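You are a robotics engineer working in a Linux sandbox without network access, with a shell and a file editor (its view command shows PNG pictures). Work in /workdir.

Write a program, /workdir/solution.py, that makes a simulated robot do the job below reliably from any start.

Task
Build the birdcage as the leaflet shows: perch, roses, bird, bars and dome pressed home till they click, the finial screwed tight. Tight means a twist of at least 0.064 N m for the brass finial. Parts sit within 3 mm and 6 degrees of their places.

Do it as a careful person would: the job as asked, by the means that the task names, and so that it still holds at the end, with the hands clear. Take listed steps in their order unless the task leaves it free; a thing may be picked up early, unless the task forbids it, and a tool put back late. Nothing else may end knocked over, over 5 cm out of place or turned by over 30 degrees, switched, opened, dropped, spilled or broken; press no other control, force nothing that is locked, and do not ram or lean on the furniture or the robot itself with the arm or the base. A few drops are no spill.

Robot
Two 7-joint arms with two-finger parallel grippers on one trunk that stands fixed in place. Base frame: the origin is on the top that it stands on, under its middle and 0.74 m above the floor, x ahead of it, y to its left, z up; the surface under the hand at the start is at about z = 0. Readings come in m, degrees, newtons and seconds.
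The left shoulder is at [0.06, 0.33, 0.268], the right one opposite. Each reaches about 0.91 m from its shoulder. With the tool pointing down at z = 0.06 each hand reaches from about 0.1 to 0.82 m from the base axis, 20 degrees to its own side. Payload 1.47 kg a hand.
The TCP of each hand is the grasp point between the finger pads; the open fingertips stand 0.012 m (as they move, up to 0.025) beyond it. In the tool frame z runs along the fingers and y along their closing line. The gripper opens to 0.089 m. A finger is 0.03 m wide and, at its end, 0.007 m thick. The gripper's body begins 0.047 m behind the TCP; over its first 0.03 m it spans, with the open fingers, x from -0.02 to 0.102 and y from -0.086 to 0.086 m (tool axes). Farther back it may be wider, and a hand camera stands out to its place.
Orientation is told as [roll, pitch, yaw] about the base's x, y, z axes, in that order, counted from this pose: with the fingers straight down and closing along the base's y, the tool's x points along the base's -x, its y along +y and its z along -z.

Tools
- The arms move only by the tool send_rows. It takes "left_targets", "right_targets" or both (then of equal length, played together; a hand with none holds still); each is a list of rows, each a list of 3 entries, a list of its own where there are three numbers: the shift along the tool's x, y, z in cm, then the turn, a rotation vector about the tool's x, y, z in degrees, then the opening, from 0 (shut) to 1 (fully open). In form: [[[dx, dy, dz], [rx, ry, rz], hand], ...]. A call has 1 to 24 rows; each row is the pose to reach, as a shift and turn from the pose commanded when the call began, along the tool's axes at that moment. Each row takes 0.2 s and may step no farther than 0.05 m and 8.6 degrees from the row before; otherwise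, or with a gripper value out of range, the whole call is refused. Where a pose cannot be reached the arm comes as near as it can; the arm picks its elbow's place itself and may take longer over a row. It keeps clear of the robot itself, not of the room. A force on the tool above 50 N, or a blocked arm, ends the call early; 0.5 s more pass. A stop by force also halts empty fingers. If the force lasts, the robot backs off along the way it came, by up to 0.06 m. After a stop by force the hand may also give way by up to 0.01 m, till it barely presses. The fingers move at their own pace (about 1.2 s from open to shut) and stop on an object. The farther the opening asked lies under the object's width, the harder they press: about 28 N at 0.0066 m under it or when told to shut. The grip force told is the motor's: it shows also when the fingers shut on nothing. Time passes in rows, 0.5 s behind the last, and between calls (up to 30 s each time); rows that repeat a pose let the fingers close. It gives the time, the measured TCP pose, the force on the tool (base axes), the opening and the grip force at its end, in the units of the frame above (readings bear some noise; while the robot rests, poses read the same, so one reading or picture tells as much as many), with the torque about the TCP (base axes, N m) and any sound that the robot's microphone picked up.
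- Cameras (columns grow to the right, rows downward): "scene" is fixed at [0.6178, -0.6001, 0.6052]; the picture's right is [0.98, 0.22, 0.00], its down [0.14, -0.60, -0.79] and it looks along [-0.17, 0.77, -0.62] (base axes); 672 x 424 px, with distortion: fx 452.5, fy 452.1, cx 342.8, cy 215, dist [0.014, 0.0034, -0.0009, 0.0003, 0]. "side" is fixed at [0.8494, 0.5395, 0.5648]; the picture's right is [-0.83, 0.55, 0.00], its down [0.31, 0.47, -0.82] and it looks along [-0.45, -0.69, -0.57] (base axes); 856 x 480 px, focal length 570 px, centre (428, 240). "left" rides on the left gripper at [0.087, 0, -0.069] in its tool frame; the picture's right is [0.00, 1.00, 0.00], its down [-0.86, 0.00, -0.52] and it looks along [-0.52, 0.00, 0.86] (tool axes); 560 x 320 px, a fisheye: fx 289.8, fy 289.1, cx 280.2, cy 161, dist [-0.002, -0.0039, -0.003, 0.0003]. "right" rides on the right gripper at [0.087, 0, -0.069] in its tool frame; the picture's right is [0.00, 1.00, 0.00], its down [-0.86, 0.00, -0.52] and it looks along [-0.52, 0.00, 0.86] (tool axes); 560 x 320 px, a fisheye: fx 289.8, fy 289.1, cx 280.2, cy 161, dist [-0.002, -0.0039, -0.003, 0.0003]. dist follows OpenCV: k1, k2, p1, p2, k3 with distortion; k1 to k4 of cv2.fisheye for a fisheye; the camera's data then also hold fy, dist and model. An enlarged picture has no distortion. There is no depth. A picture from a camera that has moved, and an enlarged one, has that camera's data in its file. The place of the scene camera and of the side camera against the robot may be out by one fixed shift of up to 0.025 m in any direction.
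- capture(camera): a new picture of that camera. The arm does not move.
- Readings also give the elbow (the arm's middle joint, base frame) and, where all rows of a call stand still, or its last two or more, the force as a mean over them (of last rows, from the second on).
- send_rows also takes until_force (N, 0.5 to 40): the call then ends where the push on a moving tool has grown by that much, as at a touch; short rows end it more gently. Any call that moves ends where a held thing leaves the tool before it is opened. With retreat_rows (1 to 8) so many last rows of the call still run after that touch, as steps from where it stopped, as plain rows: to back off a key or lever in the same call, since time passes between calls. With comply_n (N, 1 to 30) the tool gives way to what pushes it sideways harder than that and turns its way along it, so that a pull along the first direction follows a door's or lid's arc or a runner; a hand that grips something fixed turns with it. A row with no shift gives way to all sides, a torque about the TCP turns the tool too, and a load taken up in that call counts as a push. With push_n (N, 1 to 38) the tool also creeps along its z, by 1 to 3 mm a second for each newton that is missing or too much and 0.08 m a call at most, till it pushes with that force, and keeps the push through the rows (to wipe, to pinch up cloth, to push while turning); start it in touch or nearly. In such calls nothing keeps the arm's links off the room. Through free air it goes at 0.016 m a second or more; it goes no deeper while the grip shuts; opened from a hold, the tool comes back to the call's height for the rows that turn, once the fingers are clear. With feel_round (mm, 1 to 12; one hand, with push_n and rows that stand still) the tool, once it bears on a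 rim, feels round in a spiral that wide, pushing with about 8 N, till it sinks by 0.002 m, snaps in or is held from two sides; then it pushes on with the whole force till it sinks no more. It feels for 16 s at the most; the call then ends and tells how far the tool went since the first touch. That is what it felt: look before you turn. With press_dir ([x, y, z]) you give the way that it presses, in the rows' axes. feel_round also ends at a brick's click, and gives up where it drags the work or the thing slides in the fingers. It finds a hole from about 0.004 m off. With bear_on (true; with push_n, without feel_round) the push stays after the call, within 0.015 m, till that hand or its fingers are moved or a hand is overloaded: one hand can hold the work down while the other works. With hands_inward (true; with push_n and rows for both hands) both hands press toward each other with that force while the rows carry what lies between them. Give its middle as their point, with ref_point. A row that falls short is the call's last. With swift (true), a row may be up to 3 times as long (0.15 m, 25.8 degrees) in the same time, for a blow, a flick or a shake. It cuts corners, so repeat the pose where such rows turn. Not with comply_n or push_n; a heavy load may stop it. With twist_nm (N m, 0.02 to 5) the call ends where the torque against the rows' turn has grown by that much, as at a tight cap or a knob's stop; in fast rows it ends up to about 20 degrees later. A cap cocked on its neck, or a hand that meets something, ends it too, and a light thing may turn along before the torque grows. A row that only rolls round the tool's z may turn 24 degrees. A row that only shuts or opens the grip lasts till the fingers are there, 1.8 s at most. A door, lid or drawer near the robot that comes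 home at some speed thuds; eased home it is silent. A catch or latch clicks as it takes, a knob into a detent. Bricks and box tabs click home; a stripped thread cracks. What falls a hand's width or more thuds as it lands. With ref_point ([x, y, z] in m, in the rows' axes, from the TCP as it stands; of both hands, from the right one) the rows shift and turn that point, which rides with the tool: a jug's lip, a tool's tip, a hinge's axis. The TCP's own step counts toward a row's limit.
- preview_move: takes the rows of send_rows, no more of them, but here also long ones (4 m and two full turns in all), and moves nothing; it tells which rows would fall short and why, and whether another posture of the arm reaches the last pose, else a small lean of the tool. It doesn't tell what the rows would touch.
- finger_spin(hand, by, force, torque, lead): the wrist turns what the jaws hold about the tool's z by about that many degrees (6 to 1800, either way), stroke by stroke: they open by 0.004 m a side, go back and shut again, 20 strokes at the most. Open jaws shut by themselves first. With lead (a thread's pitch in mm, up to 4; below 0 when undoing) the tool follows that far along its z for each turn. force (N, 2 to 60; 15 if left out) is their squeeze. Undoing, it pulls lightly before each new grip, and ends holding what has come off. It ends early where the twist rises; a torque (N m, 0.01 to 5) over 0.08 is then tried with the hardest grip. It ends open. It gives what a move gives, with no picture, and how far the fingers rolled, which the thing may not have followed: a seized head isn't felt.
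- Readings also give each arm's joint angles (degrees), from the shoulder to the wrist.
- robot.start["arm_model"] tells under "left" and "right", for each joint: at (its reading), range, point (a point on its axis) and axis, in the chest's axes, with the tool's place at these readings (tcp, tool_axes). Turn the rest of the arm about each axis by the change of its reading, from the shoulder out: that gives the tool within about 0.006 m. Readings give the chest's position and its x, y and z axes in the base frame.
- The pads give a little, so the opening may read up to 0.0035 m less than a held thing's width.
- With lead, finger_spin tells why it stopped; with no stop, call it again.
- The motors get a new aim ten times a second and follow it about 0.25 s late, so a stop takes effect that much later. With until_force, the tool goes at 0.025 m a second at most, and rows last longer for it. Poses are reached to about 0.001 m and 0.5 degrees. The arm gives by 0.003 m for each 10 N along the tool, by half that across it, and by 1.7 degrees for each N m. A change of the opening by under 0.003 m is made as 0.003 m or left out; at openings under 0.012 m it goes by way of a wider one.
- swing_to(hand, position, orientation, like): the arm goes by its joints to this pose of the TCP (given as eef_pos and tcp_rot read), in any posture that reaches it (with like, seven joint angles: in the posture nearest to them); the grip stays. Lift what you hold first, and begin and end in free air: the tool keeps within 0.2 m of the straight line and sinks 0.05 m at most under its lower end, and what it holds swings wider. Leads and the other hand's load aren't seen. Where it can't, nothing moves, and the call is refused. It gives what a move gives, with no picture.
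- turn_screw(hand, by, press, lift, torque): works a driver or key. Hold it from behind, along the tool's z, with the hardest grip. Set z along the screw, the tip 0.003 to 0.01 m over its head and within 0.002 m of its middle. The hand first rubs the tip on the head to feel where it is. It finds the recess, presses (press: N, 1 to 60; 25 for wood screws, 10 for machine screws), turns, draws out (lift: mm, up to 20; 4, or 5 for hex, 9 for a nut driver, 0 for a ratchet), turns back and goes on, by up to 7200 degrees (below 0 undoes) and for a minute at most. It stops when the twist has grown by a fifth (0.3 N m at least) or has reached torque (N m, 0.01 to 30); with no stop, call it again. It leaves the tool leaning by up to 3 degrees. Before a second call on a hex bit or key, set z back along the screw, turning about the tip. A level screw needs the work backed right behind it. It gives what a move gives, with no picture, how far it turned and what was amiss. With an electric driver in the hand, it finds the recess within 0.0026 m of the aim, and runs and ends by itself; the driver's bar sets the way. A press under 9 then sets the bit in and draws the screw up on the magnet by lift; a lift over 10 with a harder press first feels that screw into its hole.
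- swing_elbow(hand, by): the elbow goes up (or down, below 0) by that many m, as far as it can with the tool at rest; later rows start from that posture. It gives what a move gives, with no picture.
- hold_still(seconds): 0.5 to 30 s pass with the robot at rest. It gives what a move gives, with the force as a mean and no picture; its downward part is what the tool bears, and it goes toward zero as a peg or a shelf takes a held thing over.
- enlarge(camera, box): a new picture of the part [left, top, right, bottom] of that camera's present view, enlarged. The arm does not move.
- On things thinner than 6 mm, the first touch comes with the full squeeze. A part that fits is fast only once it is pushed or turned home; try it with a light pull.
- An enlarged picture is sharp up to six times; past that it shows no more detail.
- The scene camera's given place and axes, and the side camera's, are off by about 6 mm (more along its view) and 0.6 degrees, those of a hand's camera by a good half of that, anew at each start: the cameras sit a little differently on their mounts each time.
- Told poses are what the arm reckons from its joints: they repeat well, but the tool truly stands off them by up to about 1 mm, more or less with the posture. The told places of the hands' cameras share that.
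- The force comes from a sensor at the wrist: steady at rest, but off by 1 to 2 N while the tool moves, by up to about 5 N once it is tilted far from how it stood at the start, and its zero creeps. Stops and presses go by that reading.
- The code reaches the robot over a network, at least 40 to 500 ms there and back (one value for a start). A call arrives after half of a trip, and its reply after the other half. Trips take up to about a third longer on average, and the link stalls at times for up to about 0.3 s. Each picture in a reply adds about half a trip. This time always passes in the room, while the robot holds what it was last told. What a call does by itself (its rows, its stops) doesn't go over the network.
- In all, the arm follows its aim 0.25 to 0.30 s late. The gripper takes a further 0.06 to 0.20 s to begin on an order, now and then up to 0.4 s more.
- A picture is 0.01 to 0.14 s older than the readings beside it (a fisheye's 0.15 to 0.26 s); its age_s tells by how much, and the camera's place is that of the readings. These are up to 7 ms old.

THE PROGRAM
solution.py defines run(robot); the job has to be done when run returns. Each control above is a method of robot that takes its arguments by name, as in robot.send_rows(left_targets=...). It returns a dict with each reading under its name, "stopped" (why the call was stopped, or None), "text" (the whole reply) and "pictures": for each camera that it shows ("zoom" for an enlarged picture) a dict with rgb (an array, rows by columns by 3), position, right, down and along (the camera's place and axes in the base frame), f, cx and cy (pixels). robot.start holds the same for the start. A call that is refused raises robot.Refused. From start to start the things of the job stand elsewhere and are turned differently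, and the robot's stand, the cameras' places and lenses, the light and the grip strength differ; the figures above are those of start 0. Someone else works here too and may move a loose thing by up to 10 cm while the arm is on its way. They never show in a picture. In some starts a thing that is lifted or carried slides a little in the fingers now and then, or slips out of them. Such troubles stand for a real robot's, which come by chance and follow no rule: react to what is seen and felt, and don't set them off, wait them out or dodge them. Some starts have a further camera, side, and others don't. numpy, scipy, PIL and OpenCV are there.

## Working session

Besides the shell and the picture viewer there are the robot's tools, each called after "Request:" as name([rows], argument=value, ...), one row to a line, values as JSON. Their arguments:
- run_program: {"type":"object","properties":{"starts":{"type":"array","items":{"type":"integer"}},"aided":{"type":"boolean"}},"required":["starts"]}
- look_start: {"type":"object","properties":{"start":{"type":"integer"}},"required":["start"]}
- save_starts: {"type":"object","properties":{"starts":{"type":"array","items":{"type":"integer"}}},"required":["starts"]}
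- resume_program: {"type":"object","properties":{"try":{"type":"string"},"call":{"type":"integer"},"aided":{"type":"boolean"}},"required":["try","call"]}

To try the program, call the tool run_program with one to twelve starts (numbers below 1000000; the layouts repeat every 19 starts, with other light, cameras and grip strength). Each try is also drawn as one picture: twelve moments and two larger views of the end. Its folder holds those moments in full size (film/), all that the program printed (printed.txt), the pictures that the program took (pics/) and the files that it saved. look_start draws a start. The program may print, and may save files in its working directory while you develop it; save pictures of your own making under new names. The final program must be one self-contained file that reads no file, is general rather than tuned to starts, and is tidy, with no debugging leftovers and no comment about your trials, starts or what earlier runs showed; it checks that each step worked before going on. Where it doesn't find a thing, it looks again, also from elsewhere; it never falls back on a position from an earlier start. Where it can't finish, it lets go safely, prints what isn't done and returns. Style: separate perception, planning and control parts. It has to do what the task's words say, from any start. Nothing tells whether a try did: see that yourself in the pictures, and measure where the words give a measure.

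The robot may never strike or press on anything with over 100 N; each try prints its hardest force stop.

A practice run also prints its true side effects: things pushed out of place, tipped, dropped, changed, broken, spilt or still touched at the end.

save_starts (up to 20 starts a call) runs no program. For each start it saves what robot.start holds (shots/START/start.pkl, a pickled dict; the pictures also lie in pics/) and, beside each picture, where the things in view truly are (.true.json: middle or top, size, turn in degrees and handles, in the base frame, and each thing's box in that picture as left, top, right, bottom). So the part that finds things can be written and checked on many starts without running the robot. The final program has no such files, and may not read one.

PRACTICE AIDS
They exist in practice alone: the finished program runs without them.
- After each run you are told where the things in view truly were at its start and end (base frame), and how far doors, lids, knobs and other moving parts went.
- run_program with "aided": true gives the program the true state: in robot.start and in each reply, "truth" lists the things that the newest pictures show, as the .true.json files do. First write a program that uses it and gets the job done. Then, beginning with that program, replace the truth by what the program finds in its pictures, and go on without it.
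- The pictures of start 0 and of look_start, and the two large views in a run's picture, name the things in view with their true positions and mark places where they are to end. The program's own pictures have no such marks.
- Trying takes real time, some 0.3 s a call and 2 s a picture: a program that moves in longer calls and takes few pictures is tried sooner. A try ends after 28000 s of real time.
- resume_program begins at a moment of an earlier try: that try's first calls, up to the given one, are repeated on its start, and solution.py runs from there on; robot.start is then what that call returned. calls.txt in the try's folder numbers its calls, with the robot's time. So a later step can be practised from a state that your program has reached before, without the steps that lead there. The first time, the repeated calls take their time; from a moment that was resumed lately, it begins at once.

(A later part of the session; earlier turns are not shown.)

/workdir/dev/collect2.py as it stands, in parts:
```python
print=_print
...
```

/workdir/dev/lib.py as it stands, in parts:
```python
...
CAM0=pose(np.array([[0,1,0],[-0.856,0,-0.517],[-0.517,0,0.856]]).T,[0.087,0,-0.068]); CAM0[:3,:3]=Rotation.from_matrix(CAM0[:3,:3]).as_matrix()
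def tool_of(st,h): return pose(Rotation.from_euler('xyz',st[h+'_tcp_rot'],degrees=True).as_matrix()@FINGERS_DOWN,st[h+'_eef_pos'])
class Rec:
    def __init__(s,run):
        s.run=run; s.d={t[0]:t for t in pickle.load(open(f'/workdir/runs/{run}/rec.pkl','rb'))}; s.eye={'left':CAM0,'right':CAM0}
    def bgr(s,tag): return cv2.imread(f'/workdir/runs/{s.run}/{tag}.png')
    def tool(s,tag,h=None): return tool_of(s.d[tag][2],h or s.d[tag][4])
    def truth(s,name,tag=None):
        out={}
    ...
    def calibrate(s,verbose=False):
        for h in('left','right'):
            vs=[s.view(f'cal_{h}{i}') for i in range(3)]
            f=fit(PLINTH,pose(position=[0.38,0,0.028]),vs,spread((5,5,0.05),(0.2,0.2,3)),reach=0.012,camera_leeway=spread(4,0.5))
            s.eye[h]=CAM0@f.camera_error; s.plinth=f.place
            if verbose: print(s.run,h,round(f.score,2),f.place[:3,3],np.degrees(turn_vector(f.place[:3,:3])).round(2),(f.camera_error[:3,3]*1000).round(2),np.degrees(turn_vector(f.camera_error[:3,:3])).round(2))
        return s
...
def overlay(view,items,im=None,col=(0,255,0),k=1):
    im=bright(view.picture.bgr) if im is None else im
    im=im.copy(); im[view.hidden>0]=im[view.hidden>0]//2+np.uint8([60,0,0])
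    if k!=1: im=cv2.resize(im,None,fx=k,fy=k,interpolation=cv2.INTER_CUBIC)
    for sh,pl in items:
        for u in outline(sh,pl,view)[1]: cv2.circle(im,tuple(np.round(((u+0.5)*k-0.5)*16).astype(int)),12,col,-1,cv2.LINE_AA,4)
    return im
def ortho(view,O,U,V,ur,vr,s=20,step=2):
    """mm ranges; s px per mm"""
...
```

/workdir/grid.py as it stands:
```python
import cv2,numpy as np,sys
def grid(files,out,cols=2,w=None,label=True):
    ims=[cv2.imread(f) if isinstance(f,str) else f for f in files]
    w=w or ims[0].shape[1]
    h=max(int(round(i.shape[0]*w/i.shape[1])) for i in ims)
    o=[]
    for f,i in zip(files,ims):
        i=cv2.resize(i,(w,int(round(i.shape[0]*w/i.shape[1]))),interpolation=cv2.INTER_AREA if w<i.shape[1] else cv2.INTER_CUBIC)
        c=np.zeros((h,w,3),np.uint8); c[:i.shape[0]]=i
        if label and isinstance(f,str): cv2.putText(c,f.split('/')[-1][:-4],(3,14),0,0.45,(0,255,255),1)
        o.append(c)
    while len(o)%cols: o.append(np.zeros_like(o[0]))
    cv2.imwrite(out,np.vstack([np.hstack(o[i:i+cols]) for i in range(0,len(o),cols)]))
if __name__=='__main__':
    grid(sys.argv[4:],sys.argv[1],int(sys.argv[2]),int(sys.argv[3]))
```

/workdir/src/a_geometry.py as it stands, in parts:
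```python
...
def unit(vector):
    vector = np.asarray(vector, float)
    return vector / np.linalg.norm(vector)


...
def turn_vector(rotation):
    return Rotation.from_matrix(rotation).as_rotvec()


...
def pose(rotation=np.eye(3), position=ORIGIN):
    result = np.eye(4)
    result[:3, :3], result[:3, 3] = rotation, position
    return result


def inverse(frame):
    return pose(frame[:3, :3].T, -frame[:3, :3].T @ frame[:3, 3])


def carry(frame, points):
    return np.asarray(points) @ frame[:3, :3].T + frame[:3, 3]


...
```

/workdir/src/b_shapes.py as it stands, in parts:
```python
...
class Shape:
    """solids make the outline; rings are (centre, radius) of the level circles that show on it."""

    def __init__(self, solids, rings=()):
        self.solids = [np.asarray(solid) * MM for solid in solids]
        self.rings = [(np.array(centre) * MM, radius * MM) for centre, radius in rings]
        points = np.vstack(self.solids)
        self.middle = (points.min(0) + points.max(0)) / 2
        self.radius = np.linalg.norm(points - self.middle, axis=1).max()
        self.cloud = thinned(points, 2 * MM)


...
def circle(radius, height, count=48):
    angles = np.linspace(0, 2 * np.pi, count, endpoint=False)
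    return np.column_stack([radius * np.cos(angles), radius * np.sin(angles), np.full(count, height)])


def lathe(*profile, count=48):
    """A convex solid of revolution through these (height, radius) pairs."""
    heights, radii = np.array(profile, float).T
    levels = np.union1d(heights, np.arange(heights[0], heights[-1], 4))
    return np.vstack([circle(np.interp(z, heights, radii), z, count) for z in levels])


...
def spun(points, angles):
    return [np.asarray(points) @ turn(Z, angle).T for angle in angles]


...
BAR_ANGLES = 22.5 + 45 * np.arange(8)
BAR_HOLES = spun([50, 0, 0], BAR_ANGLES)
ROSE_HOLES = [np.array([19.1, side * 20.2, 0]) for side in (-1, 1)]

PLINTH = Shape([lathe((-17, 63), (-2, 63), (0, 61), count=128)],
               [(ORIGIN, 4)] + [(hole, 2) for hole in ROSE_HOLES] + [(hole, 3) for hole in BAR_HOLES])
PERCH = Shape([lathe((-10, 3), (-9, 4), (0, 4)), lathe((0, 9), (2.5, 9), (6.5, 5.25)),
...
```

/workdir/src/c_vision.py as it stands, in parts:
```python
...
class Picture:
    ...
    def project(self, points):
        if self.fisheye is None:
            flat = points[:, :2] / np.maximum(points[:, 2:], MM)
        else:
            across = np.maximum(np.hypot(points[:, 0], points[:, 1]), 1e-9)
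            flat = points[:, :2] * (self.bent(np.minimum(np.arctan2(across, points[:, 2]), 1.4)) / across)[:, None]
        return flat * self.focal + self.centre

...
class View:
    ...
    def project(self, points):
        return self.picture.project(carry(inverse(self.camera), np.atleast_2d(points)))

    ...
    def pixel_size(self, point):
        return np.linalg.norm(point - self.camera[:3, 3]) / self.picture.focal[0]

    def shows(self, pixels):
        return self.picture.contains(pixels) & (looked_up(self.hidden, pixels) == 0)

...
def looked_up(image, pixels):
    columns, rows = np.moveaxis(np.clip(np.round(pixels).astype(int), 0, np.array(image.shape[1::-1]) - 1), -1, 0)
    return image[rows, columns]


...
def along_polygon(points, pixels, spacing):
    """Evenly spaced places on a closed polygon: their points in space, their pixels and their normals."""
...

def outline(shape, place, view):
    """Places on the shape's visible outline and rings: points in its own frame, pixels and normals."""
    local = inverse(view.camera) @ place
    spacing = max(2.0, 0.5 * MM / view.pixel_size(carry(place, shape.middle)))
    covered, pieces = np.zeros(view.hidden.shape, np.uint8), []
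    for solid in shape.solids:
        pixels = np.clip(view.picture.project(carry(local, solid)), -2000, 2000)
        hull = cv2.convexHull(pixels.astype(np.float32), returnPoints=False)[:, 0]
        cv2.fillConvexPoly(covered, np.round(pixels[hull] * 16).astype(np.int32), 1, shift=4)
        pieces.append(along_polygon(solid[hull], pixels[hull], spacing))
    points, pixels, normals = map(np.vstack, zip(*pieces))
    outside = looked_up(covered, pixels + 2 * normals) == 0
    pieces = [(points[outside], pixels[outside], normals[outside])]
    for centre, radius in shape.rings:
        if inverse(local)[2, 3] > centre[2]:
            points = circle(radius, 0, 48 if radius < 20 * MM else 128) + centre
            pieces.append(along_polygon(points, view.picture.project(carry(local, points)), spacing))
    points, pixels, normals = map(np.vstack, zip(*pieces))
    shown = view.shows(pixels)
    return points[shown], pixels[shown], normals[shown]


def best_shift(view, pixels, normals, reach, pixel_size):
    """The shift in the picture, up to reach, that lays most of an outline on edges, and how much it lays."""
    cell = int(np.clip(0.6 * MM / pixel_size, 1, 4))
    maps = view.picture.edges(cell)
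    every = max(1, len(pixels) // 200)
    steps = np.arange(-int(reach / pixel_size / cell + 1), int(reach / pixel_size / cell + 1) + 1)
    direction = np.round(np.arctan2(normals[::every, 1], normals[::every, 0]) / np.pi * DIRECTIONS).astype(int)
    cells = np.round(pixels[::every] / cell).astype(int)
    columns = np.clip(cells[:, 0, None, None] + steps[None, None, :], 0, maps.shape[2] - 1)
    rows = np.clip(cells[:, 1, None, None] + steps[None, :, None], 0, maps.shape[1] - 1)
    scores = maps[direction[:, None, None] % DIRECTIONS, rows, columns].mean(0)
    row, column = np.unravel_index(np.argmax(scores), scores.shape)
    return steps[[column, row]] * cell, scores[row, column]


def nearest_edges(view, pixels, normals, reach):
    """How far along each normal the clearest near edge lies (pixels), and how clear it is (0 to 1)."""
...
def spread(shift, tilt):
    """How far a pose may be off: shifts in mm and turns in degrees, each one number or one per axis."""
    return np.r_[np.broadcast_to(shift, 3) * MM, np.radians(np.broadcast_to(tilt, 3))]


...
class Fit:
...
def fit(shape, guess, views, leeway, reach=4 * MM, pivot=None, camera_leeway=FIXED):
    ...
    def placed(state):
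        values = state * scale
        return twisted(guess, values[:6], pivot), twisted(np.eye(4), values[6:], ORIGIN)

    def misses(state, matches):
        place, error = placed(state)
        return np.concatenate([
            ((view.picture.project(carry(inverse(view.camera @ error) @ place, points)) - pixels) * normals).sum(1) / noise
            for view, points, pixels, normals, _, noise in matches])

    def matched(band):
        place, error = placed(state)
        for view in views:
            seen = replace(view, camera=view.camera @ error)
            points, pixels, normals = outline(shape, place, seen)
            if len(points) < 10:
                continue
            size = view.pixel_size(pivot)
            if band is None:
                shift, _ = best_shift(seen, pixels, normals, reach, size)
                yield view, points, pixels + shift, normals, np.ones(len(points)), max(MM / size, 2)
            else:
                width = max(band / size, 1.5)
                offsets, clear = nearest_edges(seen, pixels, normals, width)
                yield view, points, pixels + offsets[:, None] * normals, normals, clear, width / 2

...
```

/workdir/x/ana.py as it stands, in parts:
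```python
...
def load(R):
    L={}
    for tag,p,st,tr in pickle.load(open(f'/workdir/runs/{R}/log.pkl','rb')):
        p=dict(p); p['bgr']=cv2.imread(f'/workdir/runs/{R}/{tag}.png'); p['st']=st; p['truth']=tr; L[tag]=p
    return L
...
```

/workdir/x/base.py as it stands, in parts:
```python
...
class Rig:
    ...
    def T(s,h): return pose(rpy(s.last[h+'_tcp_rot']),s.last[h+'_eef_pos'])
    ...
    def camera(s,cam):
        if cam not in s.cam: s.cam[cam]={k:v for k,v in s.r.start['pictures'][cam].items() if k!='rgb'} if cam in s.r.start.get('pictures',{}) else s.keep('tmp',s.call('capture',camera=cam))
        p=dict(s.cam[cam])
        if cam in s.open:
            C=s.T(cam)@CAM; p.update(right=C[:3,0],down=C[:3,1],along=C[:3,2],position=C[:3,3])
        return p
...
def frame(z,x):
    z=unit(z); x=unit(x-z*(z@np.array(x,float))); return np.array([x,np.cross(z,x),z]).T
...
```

View /workdir/v/a.png

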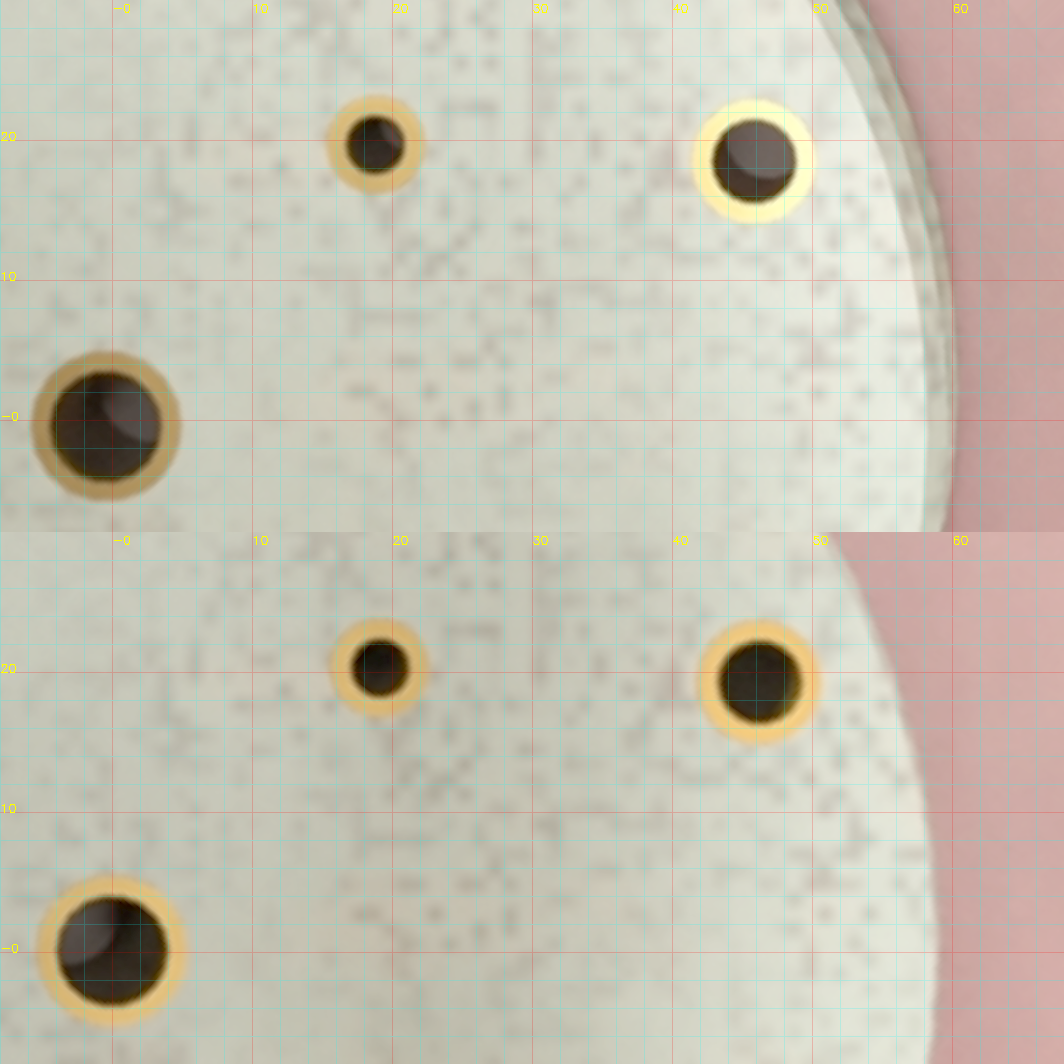

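```bash
cd /workdir; python3 grid.py v/a.png 3 560 runs/011_start3/sv_right0.png runs/011_start3/sv_right1.png runs/011_start3/sv_left1.png runs/011_start9/sv_right1.png runs/011_start9/sv_left1.png runs/011_start9/sv_left0.png runs/011_start11/sv_right1.png runs/011_start13/sv_left1.png runs/011_start5/sv_left0.png runs/011_start1/sv_right1.png runs/011_start25/sv_right1.png runs/011_start25/sv_left0.png
```

```text
(no output)
```

View /workdir/v/a.png

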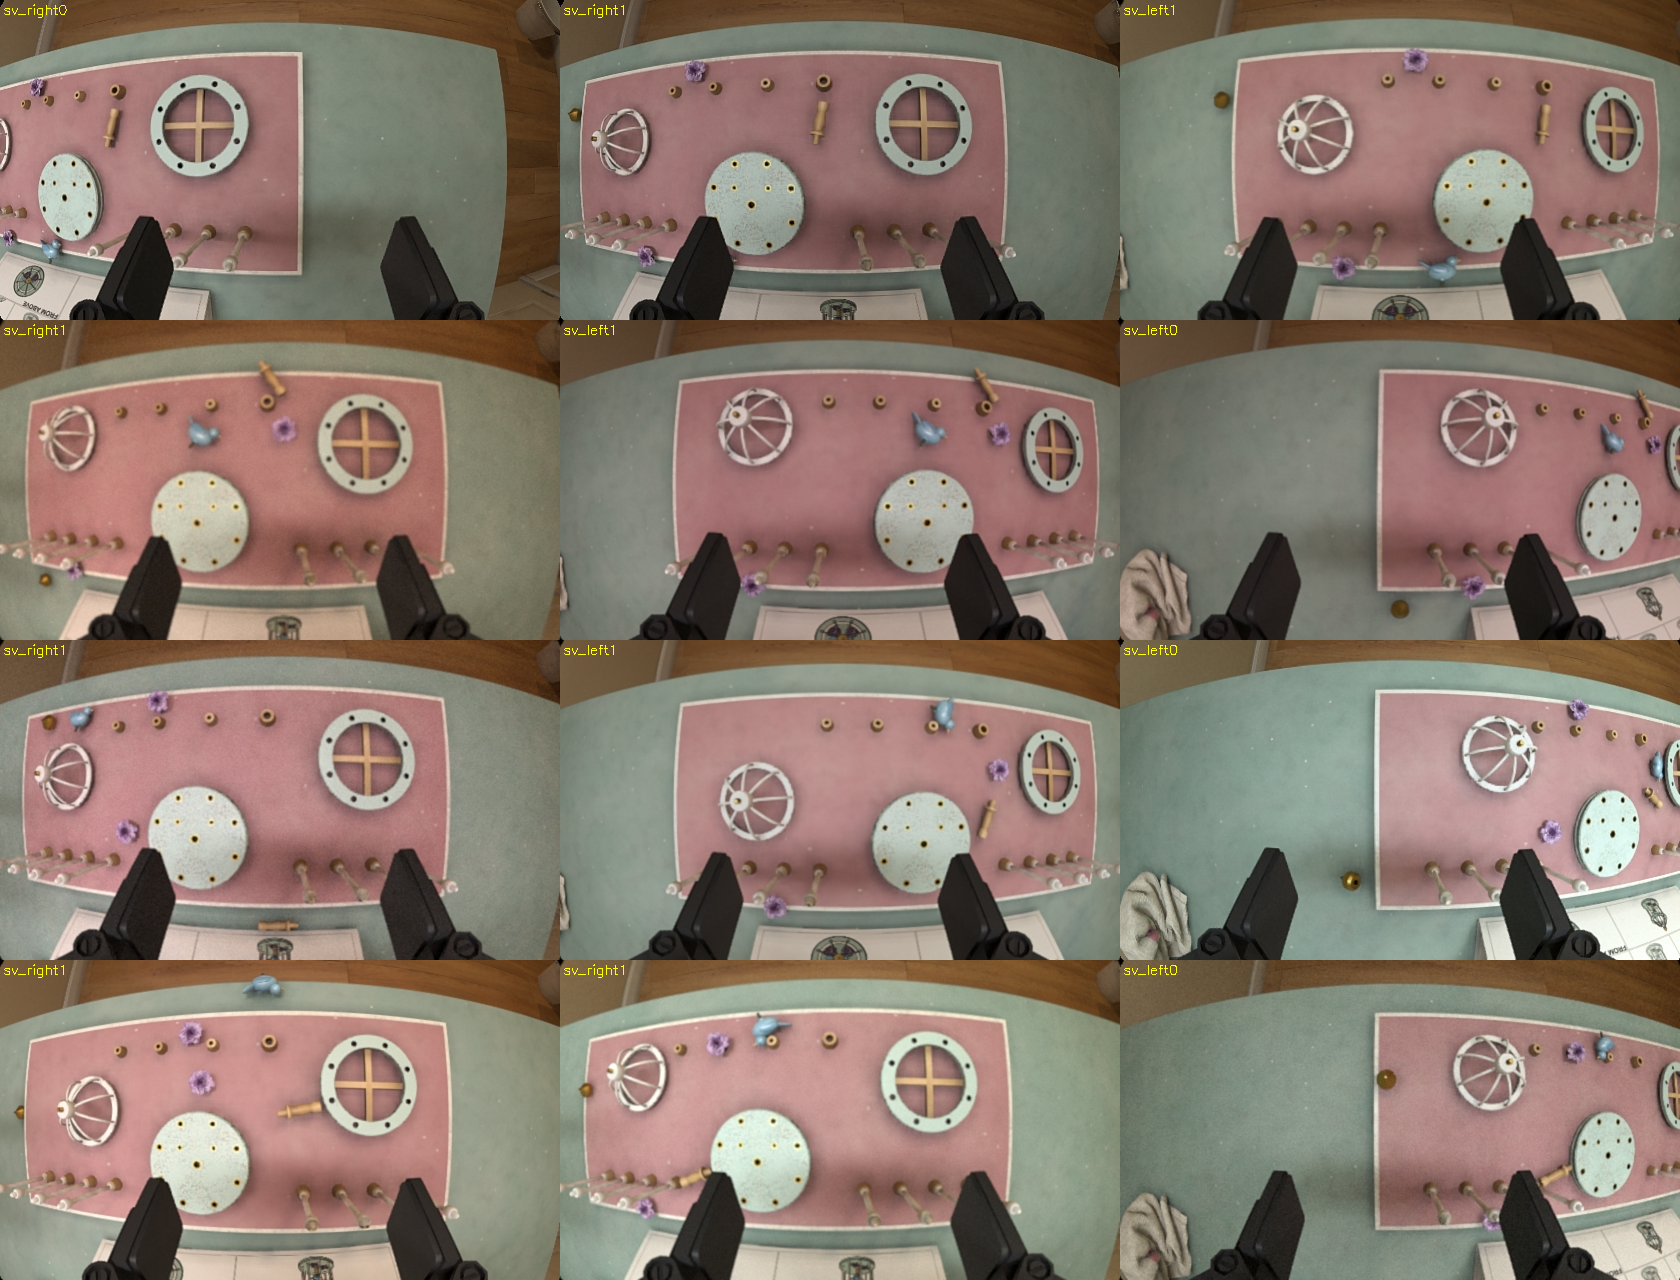

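```bash
cd /workdir; python3 - <<'E'
import re
p='src/b_shapes.py'; s=open(p).read()
s=s.replace('''    """solids make the outline; rings are (centre, radius) of the level circles that show on it."""

    def __init__(self, solids, rings=()):
        self.solids = [np.asarray(solid) * MM for solid in solids]
        self.rings = [(np.array(centre) * MM, radius * MM) for centre, radius in rings]''','''    """solids make the outline; each of the rings is a centre and the radii of level circles that show there."""

    def __init__(self, solids, rings=()):
        self.solids = [np.asarray(solid) * MM for solid in solids]
        self.rings = [(np.array(centre) * MM, np.array(radii) * MM) for centre, *radii in rings]''')
s=s.replace('spun([50, 0, 0]','spun([52, 0, 0]').replace('19.1, side * 20.2','19.9, side * 21')
s=s.replace('''PLINTH = Shape([lathe((-17, 63), (-2, 63), (0, 61), count=128)],
               [(ORIGIN, 4)] + [(hole, 2) for hole in ROSE_HOLES] + [(hole, 3) for hole in BAR_HOLES])''','''PLINTH = Shape([lathe((-17, 63), (-11, 63), (0, 61), count=128)],
               [(ORIGIN, 4.15, 5.55)] + [(hole, 2.2, 3.65) for hole in ROSE_HOLES] + [(hole, 3.1, 4.55) for hole in BAR_HOLES])''')
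open(p,'w').write(s)
p='src/c_vision.py'; s=open(p).read()
old=s[s.index('def outline('):s.index('def best_shift(')]
new='''def outline(shape, place, view):
    """The shape's visible silhouette and rings, each as points in its own frame, their pixels and normals."""
    local = inverse(view.camera) @ place
    spacing = max(2.0, 0.5 * MM / view.pixel_size(carry(place, shape.middle)))
    covered, borders = np.zeros(view.hidden.shape, np.uint8), []
    for solid in shape.solids:
        pixels = np.clip(view.picture.project(carry(local, solid)), -2000, 2000)
        hull = cv2.convexHull(pixels.astype(np.float32), returnPoints=False)[:, 0]
        cv2.fillConvexPoly(covered, np.round(pixels[hull] * 16).astype(np.int32), 1, shift=4)
        borders.append(along_polygon(solid[hull], pixels[hull], spacing))
    curves = [chosen(joined(borders), lambda pixels, normals: looked_up(covered, pixels + 2 * normals) == 0)]
    for centre, radii in shape.rings:
        if inverse(local)[2, 3] > centre[2]:
            circles = [circle(radius, 0, 48 if radius < 20 * MM else 128) + centre for radius in radii]
            curves.append(joined([along_polygon(points, view.picture.project(carry(local, points)), spacing)
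                                  for points in circles]))
    return [chosen(curve, lambda pixels, _: view.shows(pixels)) for curve in curves]


def joined(curves):
    return tuple(map(np.vstack, zip(*curves)))


def chosen(curve, test):
    keep = test(*curve[1:])
    return tuple(column[keep] for column in curve)


'''
s=s.replace(old,new)
old=s[s.index('    def matched(band):'):s.index('    place, error = placed(state)\n    return Fit(place, score, error)')]
new='''    def matched(stage):
        place, error = placed(state)
        for view in views:
            seen, size = replace(view, camera=view.camera @ error), view.pixel_size(pivot)
            curves = outline(shape, place, seen)
            for points, pixels, normals in curves if stage == 'by curve' else [joined(curves)]:
                if len(points) < 10:
                    continue
                if stage in ('as a whole', 'by curve'):
                    shift, _ = best_shift(seen, pixels, normals, reach if stage == 'as a whole' else 2.5 * MM, size)
                    yield view, points, pixels + shift, normals, np.ones(len(points)), max(MM / size, 2)
                else:
                    width = max(stage / size, 1.5)
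                    offsets, clear = nearest_edges(seen, pixels, normals, width)
                    yield view, points, pixels + offsets[:, None] * normals, normals, clear, width / 2

    score = 0.0
    for stage in ['as a whole', 'by curve' if len(shape.rings) > 4 else 1.5 * MM, MM, 0.7 * MM, 0.5 * MM, 0.35 * MM]:
        matches = list(matched(stage))
        if not matches:
            return Fit(guess, 0.0, np.eye(4))
        clear = np.concatenate([match[4] for match in matches])
        for step in range(3):
            miss = misses(state, matches)
            if step == 0:
                slopes = np.column_stack([misses(state + 1e-3 * np.eye(12)[i], matches) - miss for i in free]) / 1e-3
            weights = 0.2 * clear / (1 if step == 0 and isinstance(stage, str) else 1 + miss ** 2) ** 2
            state[free] -= np.linalg.solve(slopes.T @ (slopes * weights[:, None]) + np.eye(len(free)),
                                           slopes.T @ (weights * miss) + state[free])
        score = float(np.mean(clear * (np.abs(misses(state, matches)) < 2)))
'''
s=s.replace(old,new); open(p,'w').write(s)
p='dev/lib.py'; s=open(p).read()
s=s.replace("for u in outline(sh,pl,view)[1]:","for u in joined(outline(sh,pl,view))[1]:")
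open(p,'w').write(s)
E
cat > dev/t1.py <<'E'
from lib import *
eyes={}
for r in sorted(glob.glob('/workdir/runs/01[12]_*')):
    if 'start16' in r: continue
    t=time.time(); R=Rec(r.split('/')[-1]).calibrate(True)
    eyes[R.run]=(dict(R.eye),R.plinth)
print(time.time()-t)
pickle.dump(eyes,open('/workdir/dev/eyes.pkl','wb'))
v=R.view('cal_left1'); P=R.plinth
cv2.imwrite('/workdir/v/a.png',np.hstack([overlay(v,[(PLINTH,P)],k=1.6),overlay(R.view('cal_left0'),[(PLINTH,P)],k=1.6)]))
E
cd dev; python3 t1.py
```

```text
011_start1 left 0.71 [ 0.3799 -0.0009  0.028 ] [-0.09  0.13  0.25] [0.58 1.24 1.21] [-0.1  -0.06 -0.1 ]
011_start1 right 0.87 [0.3792 0.0004 0.028 ] [0.1  0.02 0.57] [-2.56 -0.24  3.64] [ 0.22  0.06 -0.52]
011_start11 left 0.88 [0.3797 0.0001 0.028 ] [ 0.11  0.02 -0.41] [-4.2   2.94 -0.65] [-0.29 -0.05  0.15]
011_start11 right 0.88 [ 0.3801 -0.0007  0.028 ] [ 0.05 -0.   -0.08] [1.27 3.04 3.35] [ 0.03 -0.08 -0.02]
011_start13 left 0.85 [0.3805 0.0002 0.028 ] [0.02 0.06 0.03] [-0.41  0.65 -3.27] [ 0.23 -0.03 -0.28]
011_start13 right 0.87 [0.3794 0.0002 0.028 ] [-0.05  0.02  0.17] [-0.89  2.8  -4.66] [0.1  0.12 0.  ]
011_start25 left 0.86 [0.3796 0.0003 0.028 ] [ 0.16  0.16 -0.36] [-0.36  1.95 -4.77] [ 0.   -0.09  0.31]
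011_start25 right 0.86 [ 0.3797 -0.0003  0.028 ] [0.05 0.   0.26] [-4.01  3.03  3.69] [ 0.21  0.09 -0.18]
011_start3 left 0.85 [ 0.3799 -0.0008  0.028 ] [ 0.02 -0.01 -0.16] [ 1.08 -1.98  3.74] [-0.53 -0.16 -0.01]
011_start3 right 0.9 [ 0.3802 -0.0001  0.028 ] [ 0.03  0.04 -0.08] [1.12 1.03 5.5 ] [0.45 0.13 0.05]
011_start5 left 0.88 [0.3802 0.0006 0.028 ] [0.17 0.21 0.45] [0.44 2.58 1.61] [ 0.03 -0.01 -0.28]
011_start5 right 0.87 [ 0.3797 -0.0003  0.028 ] [-0.06  0.06  0.2 ] [ 2.95 -3.24  2.18] [-0.23 -0.24 -0.21]
011_start9 left 0.87 [0.3801 0.0001 0.028 ] [-0.01  0.04 -0.65] [-0.    2.27  2.35] [ 0.37 -0.55  0.24]
011_start9 right 0.66 [ 0.38   -0.0004  0.028 ] [-0.39  0.06  0.42] [-0.33 -0.43 -2.73] [0.17 0.29 0.16]
012_start0 left 0.87 [0.38   0.0001 0.028 ] [-0.   -0.01 -0.27] [-0.25  0.34 -0.47] [-0.23 -0.09  0.25]
012_start0 right 0.88 [ 0.3799 -0.0004  0.028 ] [0.06 0.06 0.17] [5.14 1.78 5.33] [ 0.23  0.18 -0.03]
012_start18 left 0.83 [0.3793 0.     0.028 ] [ 0.01  0.06 -0.37] [0.53 2.41 0.65] [-0.13 -0.5   0.41]
012_start18 right 0.88 [ 0.3801 -0.0001  0.028 ] [ 0.04  0.06 -0.33] [-3.29  1.68 -1.09] [-0.06  0.22  0.51]
012_start4 left 0.68 [0.3799 0.0001 0.028 ] [0.   0.05 0.17] [-0.52  0.39 -6.9 ] [-1.22  0.06 -0.01]
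012_start4 right 0.74 [ 0.3798 -0.0001  0.028 ] [-0.04  0.22 -0.09] [ 1.27  4.54 -3.79] [-0.08  0.25  0.17]
0.4782569408416748
```

View /workdir/v/a.png

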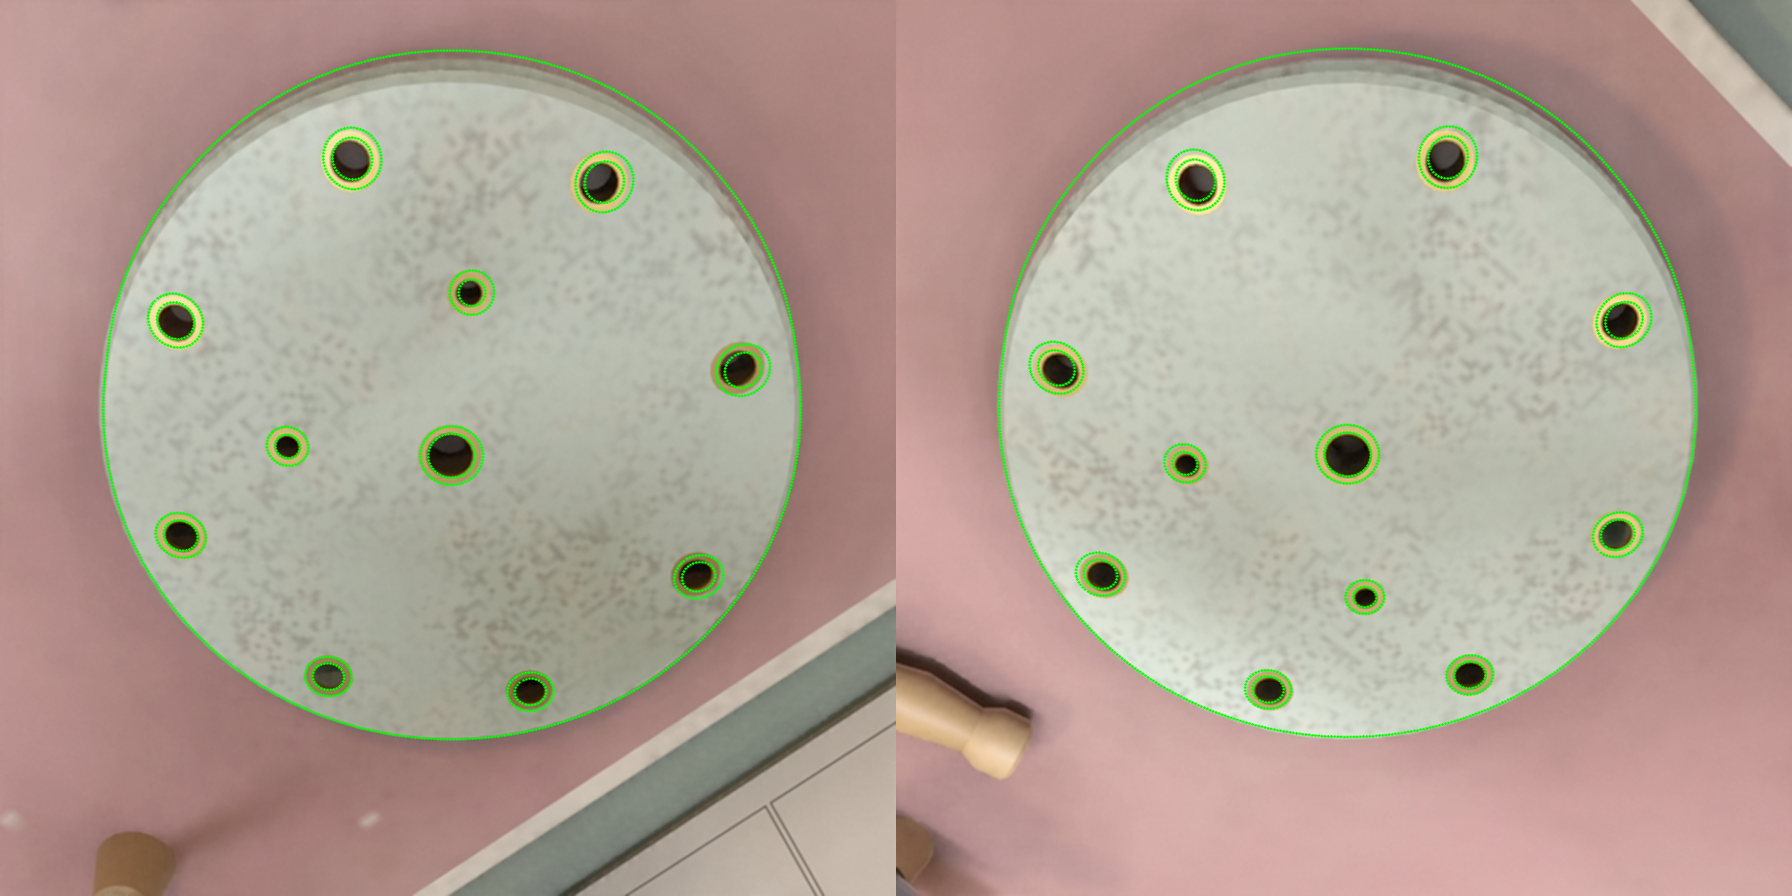

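```bash
cd /workdir; python3 - <<'E'
p='src/b_shapes.py'; s=open(p).read()
s=s.replace('''        points = np.vstack(self.solids)
        self.middle''','''        self.known_by_rings = len(rings) > 4
        points = np.vstack(self.solids)
        self.middle''')
open(p,'w').write(s)
p='src/c_vision.py'; s=open(p).read()
old=s[s.index('def outline('):s.index('def joined(')]
new='''def border(solids, local, view, spacing):
    """The curve round the silhouette of solids that have this pose in the camera's frame."""
    covered, borders = np.zeros(view.hidden.shape, np.uint8), []
    for solid in solids:
        pixels = np.clip(view.picture.project(carry(local, solid)), -2000, 2000)
        hull = cv2.convexHull(pixels.astype(np.float32), returnPoints=False)[:, 0]
        cv2.fillConvexPoly(covered, np.round(pixels[hull] * 16).astype(np.int32), 1, shift=4)
        borders.append(along_polygon(solid[hull], pixels[hull], spacing))
    return chosen(joined(borders), lambda pixels, normals: looked_up(covered, pixels + 2 * normals) == 0)


def outline(shape, place, view):
    """The visible curves of a shape, each as points in its own frame, their pixels and their normals."""
    local = inverse(view.camera) @ place
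    spacing = max(2.0, 0.5 * MM / view.pixel_size(carry(place, shape.middle)))
    curves = []
    for centre, radii in shape.rings:
        if inverse(local)[2, 3] > centre[2]:
            circles = [circle(radius, 0, 48 if radius < 20 * MM else 128) + centre for radius in radii]
            curves.append(joined([along_polygon(points, view.picture.project(carry(local, points)), spacing)
                                  for points in circles]))
    if not (curves and shape.known_by_rings):
        curves.append(border(shape.solids, local, view, spacing))
    return [chosen(curve, lambda pixels, _: view.shows(pixels)) for curve in curves]


'''
s=s.replace(old,new).replace("len(shape.rings) > 4 else","shape.known_by_rings else"); open(p,'w').write(s)
p='dev/lib.py'; s=open(p).read()
s=s.replace("s.eye={'left':CAM0,'right':CAM0}\n","s.eye={'left':CAM0,'right':CAM0}\n    def load(s):\n        e=pickle.load(open('/workdir/dev/eyes.pkl','rb'))[s.run]; s.eye,s.plinth=e; return s\n")
open(p,'w').write(s)
E
cd dev; python3 t1.py | cut -c1-130
cat > t4.py <<'E'
from lib import *
def side(R,tag,h,depth,ur,vr,s=14):
    v=R.view(tag); T=R.tool(tag,h); z=-T[:3,2]; O=T[:3,3]+T[:3,2]*depth; U=unit(np.cross(z,v.camera[:3,3]-O))
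    return ortho(v,O,U,z,ur,vr,s)
R=Rec('012_start18').load(); R4=Rec('012_start4').load(); R0=Rec('012_start0').load()
ims=[side(R,'g_perch10','right',0.045,(-12,12),(-14,30),18),side(R,'g_rose10','right',0.032,(-22,22),(-14,30),18),side(R,'g_bar11','right',0.122,(-8,8),(-14,30),18),side(R0,'g_finial10','left',0.028,(-14,14),(-14,30),18)]
cv2.imwrite('../v/a.png',np.hstack(ims))
E
python3 t4.py
```

```text
011_start1 left 0.78 [ 0.3799 -0.0009  0.028 ] [-0.08  0.11  0.24] [0.72 0.56 1.19] [-0.27 -0.09 -0.11]
011_start1 right 0.99 [0.3792 0.0004 0.028 ] [ 0.09 -0.06  0.47] [-2.41 -0.78  3.67] [ 0.08  0.01 -0.44]
011_start11 left 0.99 [0.3797 0.0001 0.028 ] [ 0.11  0.02 -0.41] [-4.31  2.23 -0.61] [-0.47 -0.02  0.17]
011_start11 right 0.99 [ 0.3801 -0.0007  0.028 ] [ 0.05 -0.   -0.07] [1.32 2.24 3.31] [-0.18 -0.09 -0.03]
011_start13 left 0.97 [0.3805 0.0002 0.028 ] [ 0.06 -0.05 -0.03] [-0.35  0.04 -3.29] [ 0.07 -0.05 -0.23]
011_start13 right 0.99 [0.3794 0.0002 0.028 ] [-0.11  0.01  0.16] [-0.9   2.4  -4.72] [-0.    0.12  0.01]
011_start25 left 0.99 [0.3796 0.0003 0.028 ] [ 0.15  0.16 -0.36] [-0.42  1.17 -4.8 ] [-0.2  -0.08  0.32]
011_start25 right 0.99 [ 0.3797 -0.0003  0.028 ] [-0.05  0.02  0.32] [-3.46  1.6   3.76] [-0.16 -0.04 -0.28]
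011_start3 left 0.99 [ 0.3799 -0.0008  0.028 ] [ 0.04 -0.01 -0.15] [ 1.04 -2.57  3.75] [-0.68 -0.15 -0.01]
011_start3 right 0.99 [ 0.3802 -0.0001  0.028 ] [ 0.03  0.02 -0.08] [1.12 0.38 5.58] [0.28 0.14 0.05]
011_start5 left 0.99 [0.3802 0.0006 0.028 ] [0.17 0.18 0.41] [0.47 1.8  1.62] [-0.17 -0.03 -0.24]
011_start5 right 0.99 [ 0.3797 -0.0003  0.028 ] [-0.05  0.05  0.19] [ 2.93 -3.7   2.24] [-0.35 -0.24 -0.21]
011_start9 left 0.99 [0.3801 0.0001 0.028 ] [ 0.07 -0.04 -0.64] [-0.08  1.31  2.37] [ 0.12 -0.53  0.23]
011_start9 right 0.77 [ 0.3799 -0.0008  0.028 ] [0.01 0.07 0.49] [ 0.76 -1.11 -4.05] [0.01 0.08 0.03]
012_start0 left 0.99 [0.38   0.0001 0.028 ] [ 0.07 -0.06 -0.24] [-0.32 -0.45 -0.47] [-0.43 -0.07  0.23]
012_start0 right 0.99 [ 0.3799 -0.0004  0.028 ] [ 0.07 -0.    0.16] [5.01 0.93 5.24] [ 0.    0.21 -0.01]
012_start18 left 0.9 [0.3793 0.0001 0.028 ] [ 0.08  0.2  -0.08] [-0.06  2.15  0.31] [-0.2  -0.32  0.15]
012_start18 right 0.99 [ 0.3801 -0.0001  0.028 ] [ 0.01 -0.05 -0.27] [-3.2   0.99 -0.99] [-0.23  0.21  0.45]
012_start4 left 0.99 [0.38  0.    0.028] [0.13 0.11 0.35] [-0.76  4.17 -8.94] [-0.39  0.14 -0.15]
012_start4 right 0.8 [ 0.3798 -0.0001  0.028 ] [ 0.09  0.   -0.05] [ 1.3   3.45 -4.01] [-0.37  0.25  0.11]
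0.4481508731842041
```

View /workdir/v/a.png

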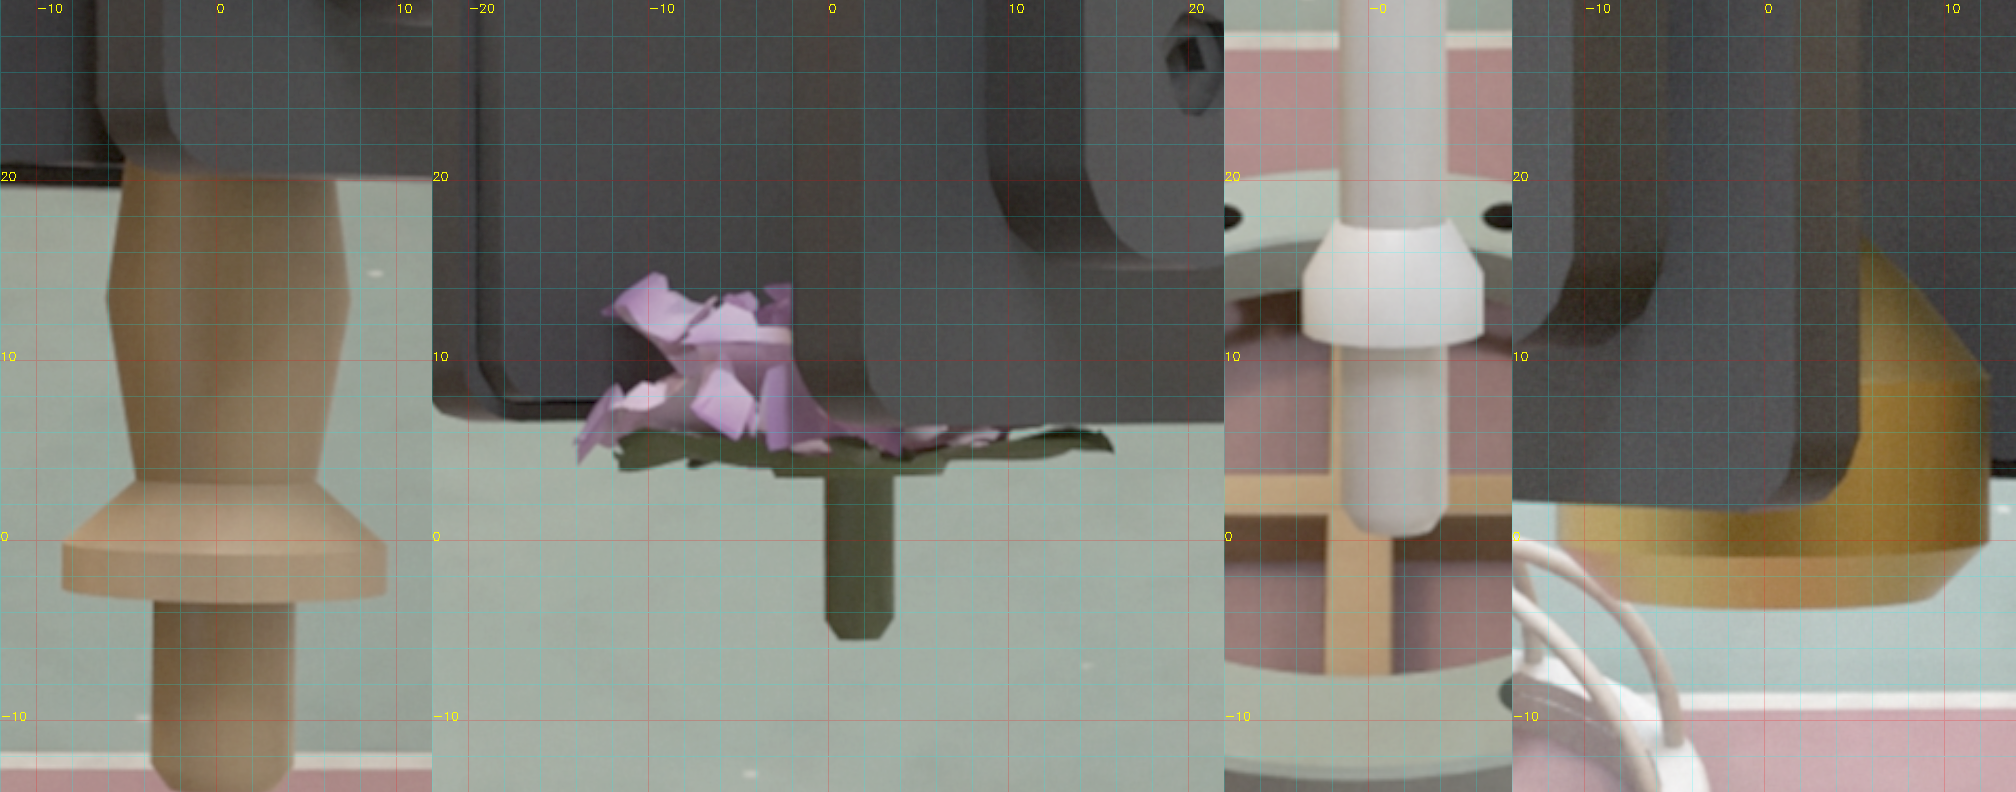

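```bash
cd /workdir/dev; cat > t5.py <<'E'
from lib import *
for run,h in(('011_start1','left'),('011_start9','right'),('012_start4','right'),('012_start18','left'),('011_start3','left')):
    R=Rec(run).load()
    for i in range(3):
        t=R.d[f'cal_{h}{i}']; p=t[1]; C=pose(np.array([p['right'],p['down'],p['along']]).T,p['position']); T=tool_of(t[2],h)
        v=R.view(f'cal_{h}{i}'); f=fit(PLINTH,R.plinth,[v],spread(3,1))
        E=inverse(T)@C
        print(run,h,t[2]['time_s'],T[:3,3],t[2][h+'_tcp_rot'],'told',(E[:3,3]*1000).round(1),np.degrees(turn_vector(E[:3,:3]@CAM0[:3,:3].T)).round(2),'fit',round(f.score,2),(f.place[:3,3]*1000).round(2),np.degrees(turn_vector(f.place[:3,:3])).round(2),t[2][h+'_joint angles'][-1])
print(p)
E
python3 t5.py; sed -n 1,12p ../runs/012_start4/calls.txt
```

```text
011_start1 left 52.4 [0.38   0.0009 0.1699] [0.2, 0.0, 60.1] told [ 86.9   0.6 -69.4] [0.15 0.22 0.  ] fit 0.99 [379.87  -0.88  27.96] [-0.15  0.04  0.19] -74.5
011_start1 left 56.0 [0.3801 0.0005 0.17  ] [0.1, -0.2, 150.0] told [ 86.3   0.5 -68.7] [-0.02  0.04  0.02] fit 0.99 [380.05  -0.17  28.18] [0.05 0.   0.3 ] 15.3
011_start1 left 58.7 [ 0.3803 -0.      0.1705] [-0.1, -0.1, -120.1] told [ 86.5  -0.7 -68.5] [-0.01  0.   -0.09] fit 0.99 [379.88  -0.88  28.06] [-0.13  0.01  0.3 ] 105.3
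011_start9 right 11.4 [ 0.3801 -0.0001  0.1701] [0.1, 0.0, -59.9] told [ 86.8   0.5 -68.2] [ 0.01 -0.11 -0.03] fit 0.98 [379.94  -0.85  27.77] [-0.05 -0.05  0.53] -74.5
011_start9 right 14.2 [ 0.3802 -0.0005  0.1695] [0.0, -0.1, -150.0] told [ 87.1  -0.3 -68.4] [-0.1   0.04 -0.04] fit 0.98 [380.6   -0.22  28.14] [ 0.05 -0.18  0.46] 15.5
011_start9 right 16.9 [ 0.3798 -0.0003  0.17  ] [0.0, -0.1, 119.9] told [ 86.1  -0.6 -68.3] [ 0.08  0.12 -0.08] fit 0.99 [379.92  -0.87  28.34] [-0.13 -0.04  0.45] 105.7
012_start4 right 4.1 [0.3798 0.0007 0.1699] [0.0, -0.2, -39.8] told [ 86.    0.6 -68.1] [-0.05  0.05 -0.06] fit 0.99 [379.77  -0.1   27.95] [ 0.08 -0.02 -0.06] -94.6
012_start4 right 7.0 [ 0.3797 -0.0002  0.1697] [0.0, -0.2, -140.3] told [ 87.    0.1 -67.8] [-0.03  0.09 -0.09] fit 0.99 [379.16  -0.71  27.89] [ 0.    0.03 -0.45] 5.7
012_start4 right 9.9 [0.38   0.     0.1705] [0.0, -0.2, 119.9] told [ 86.8  -0.9 -67.8] [ 0.04  0.01 -0.  ] fit 0.99 [379.78  -0.12  28.06] [ 0.01 -0.   -0.04] 105.4
012_start18 left 18.4 [0.3795 0.0001 0.1693] [0.2, 0.1, 40.0] told [ 86.    0.5 -69. ] [ 0.22  0.11 -0.1 ] fit 0.99 [379.27   0.2   27.9 ] [ 0.08  0.02 -0.13] -94.5
012_start18 left 22.0 [0.3801 0.0004 0.1705] [0.0, 0.1, 140.1] told [ 86.1  -0.6 -68.2] [ 0.   -0.04  0.04] fit 0.99 [379.68  -0.29  28.37] [ 0.14 -0.09 -0.01] 5.7
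012_start18 left 25.6 [0.3796 0.0001 0.1699] [0.0, 0.1, -119.9] told [ 87.3   0.  -68.5] [-0.02 -0.04  0.04] fit 0.99 [379.23   0.12  28.1 ] [ 0.07  0.19 -0.04] 105.9
011_start3 left 53.6 [ 0.3799 -0.0006  0.1701] [0.0, 0.0, 59.9] told [ 85.7  -0.1 -68.2] [ 0.02  0.   -0.02] fit 0.99 [379.91  -0.82  28.12] [-0.07 -0.08 -0.27] -74.5
011_start3 left 57.4 [ 0.3799 -0.0007  0.1705] [0.2, 0.0, 150.0] told [ 86.7  -0.8 -68.1] [-0.01 -0.    0.17] fit 0.99 [379.86  -0.8   28.03] [-0.05 -0.05 -0.09] 15.4
011_start3 left 61.1 [ 0.3802 -0.0002  0.1702] [-0.1, -0.1, -120.1] told [ 87.7   0.1 -68.4] [-0.04 -0.06  0.14] fit 0.98 [379.88  -0.79  27.88] [-0.06 -0.02 -0.12] 105.3
{'position': array([0.4244, 0.0757, 0.2384]), 'right': array([ 0.8639, -0.5036, -0.0011]), 'down': array([-0.4298, -0.7385,  0.5194]), 'along': array([-0.2624, -0.4483, -0.8545]), 'f': 817.2, 'cx': 280.0, 'cy': 424.7, 'age_s': 0.163}
1 2.2 s swing_to
2 4.1 s swing_to
3 4.2 s enlarge
4 7.0 s swing_to
5 7.1 s enlarge
6 9.9 s swing_to
7 10.0 s enlarge
8 14.6 s swing_to
9 16.8 s swing_to
10 16.9 s enlarge
11 20.5 s swing_to
12 20.6 s enlarge
```

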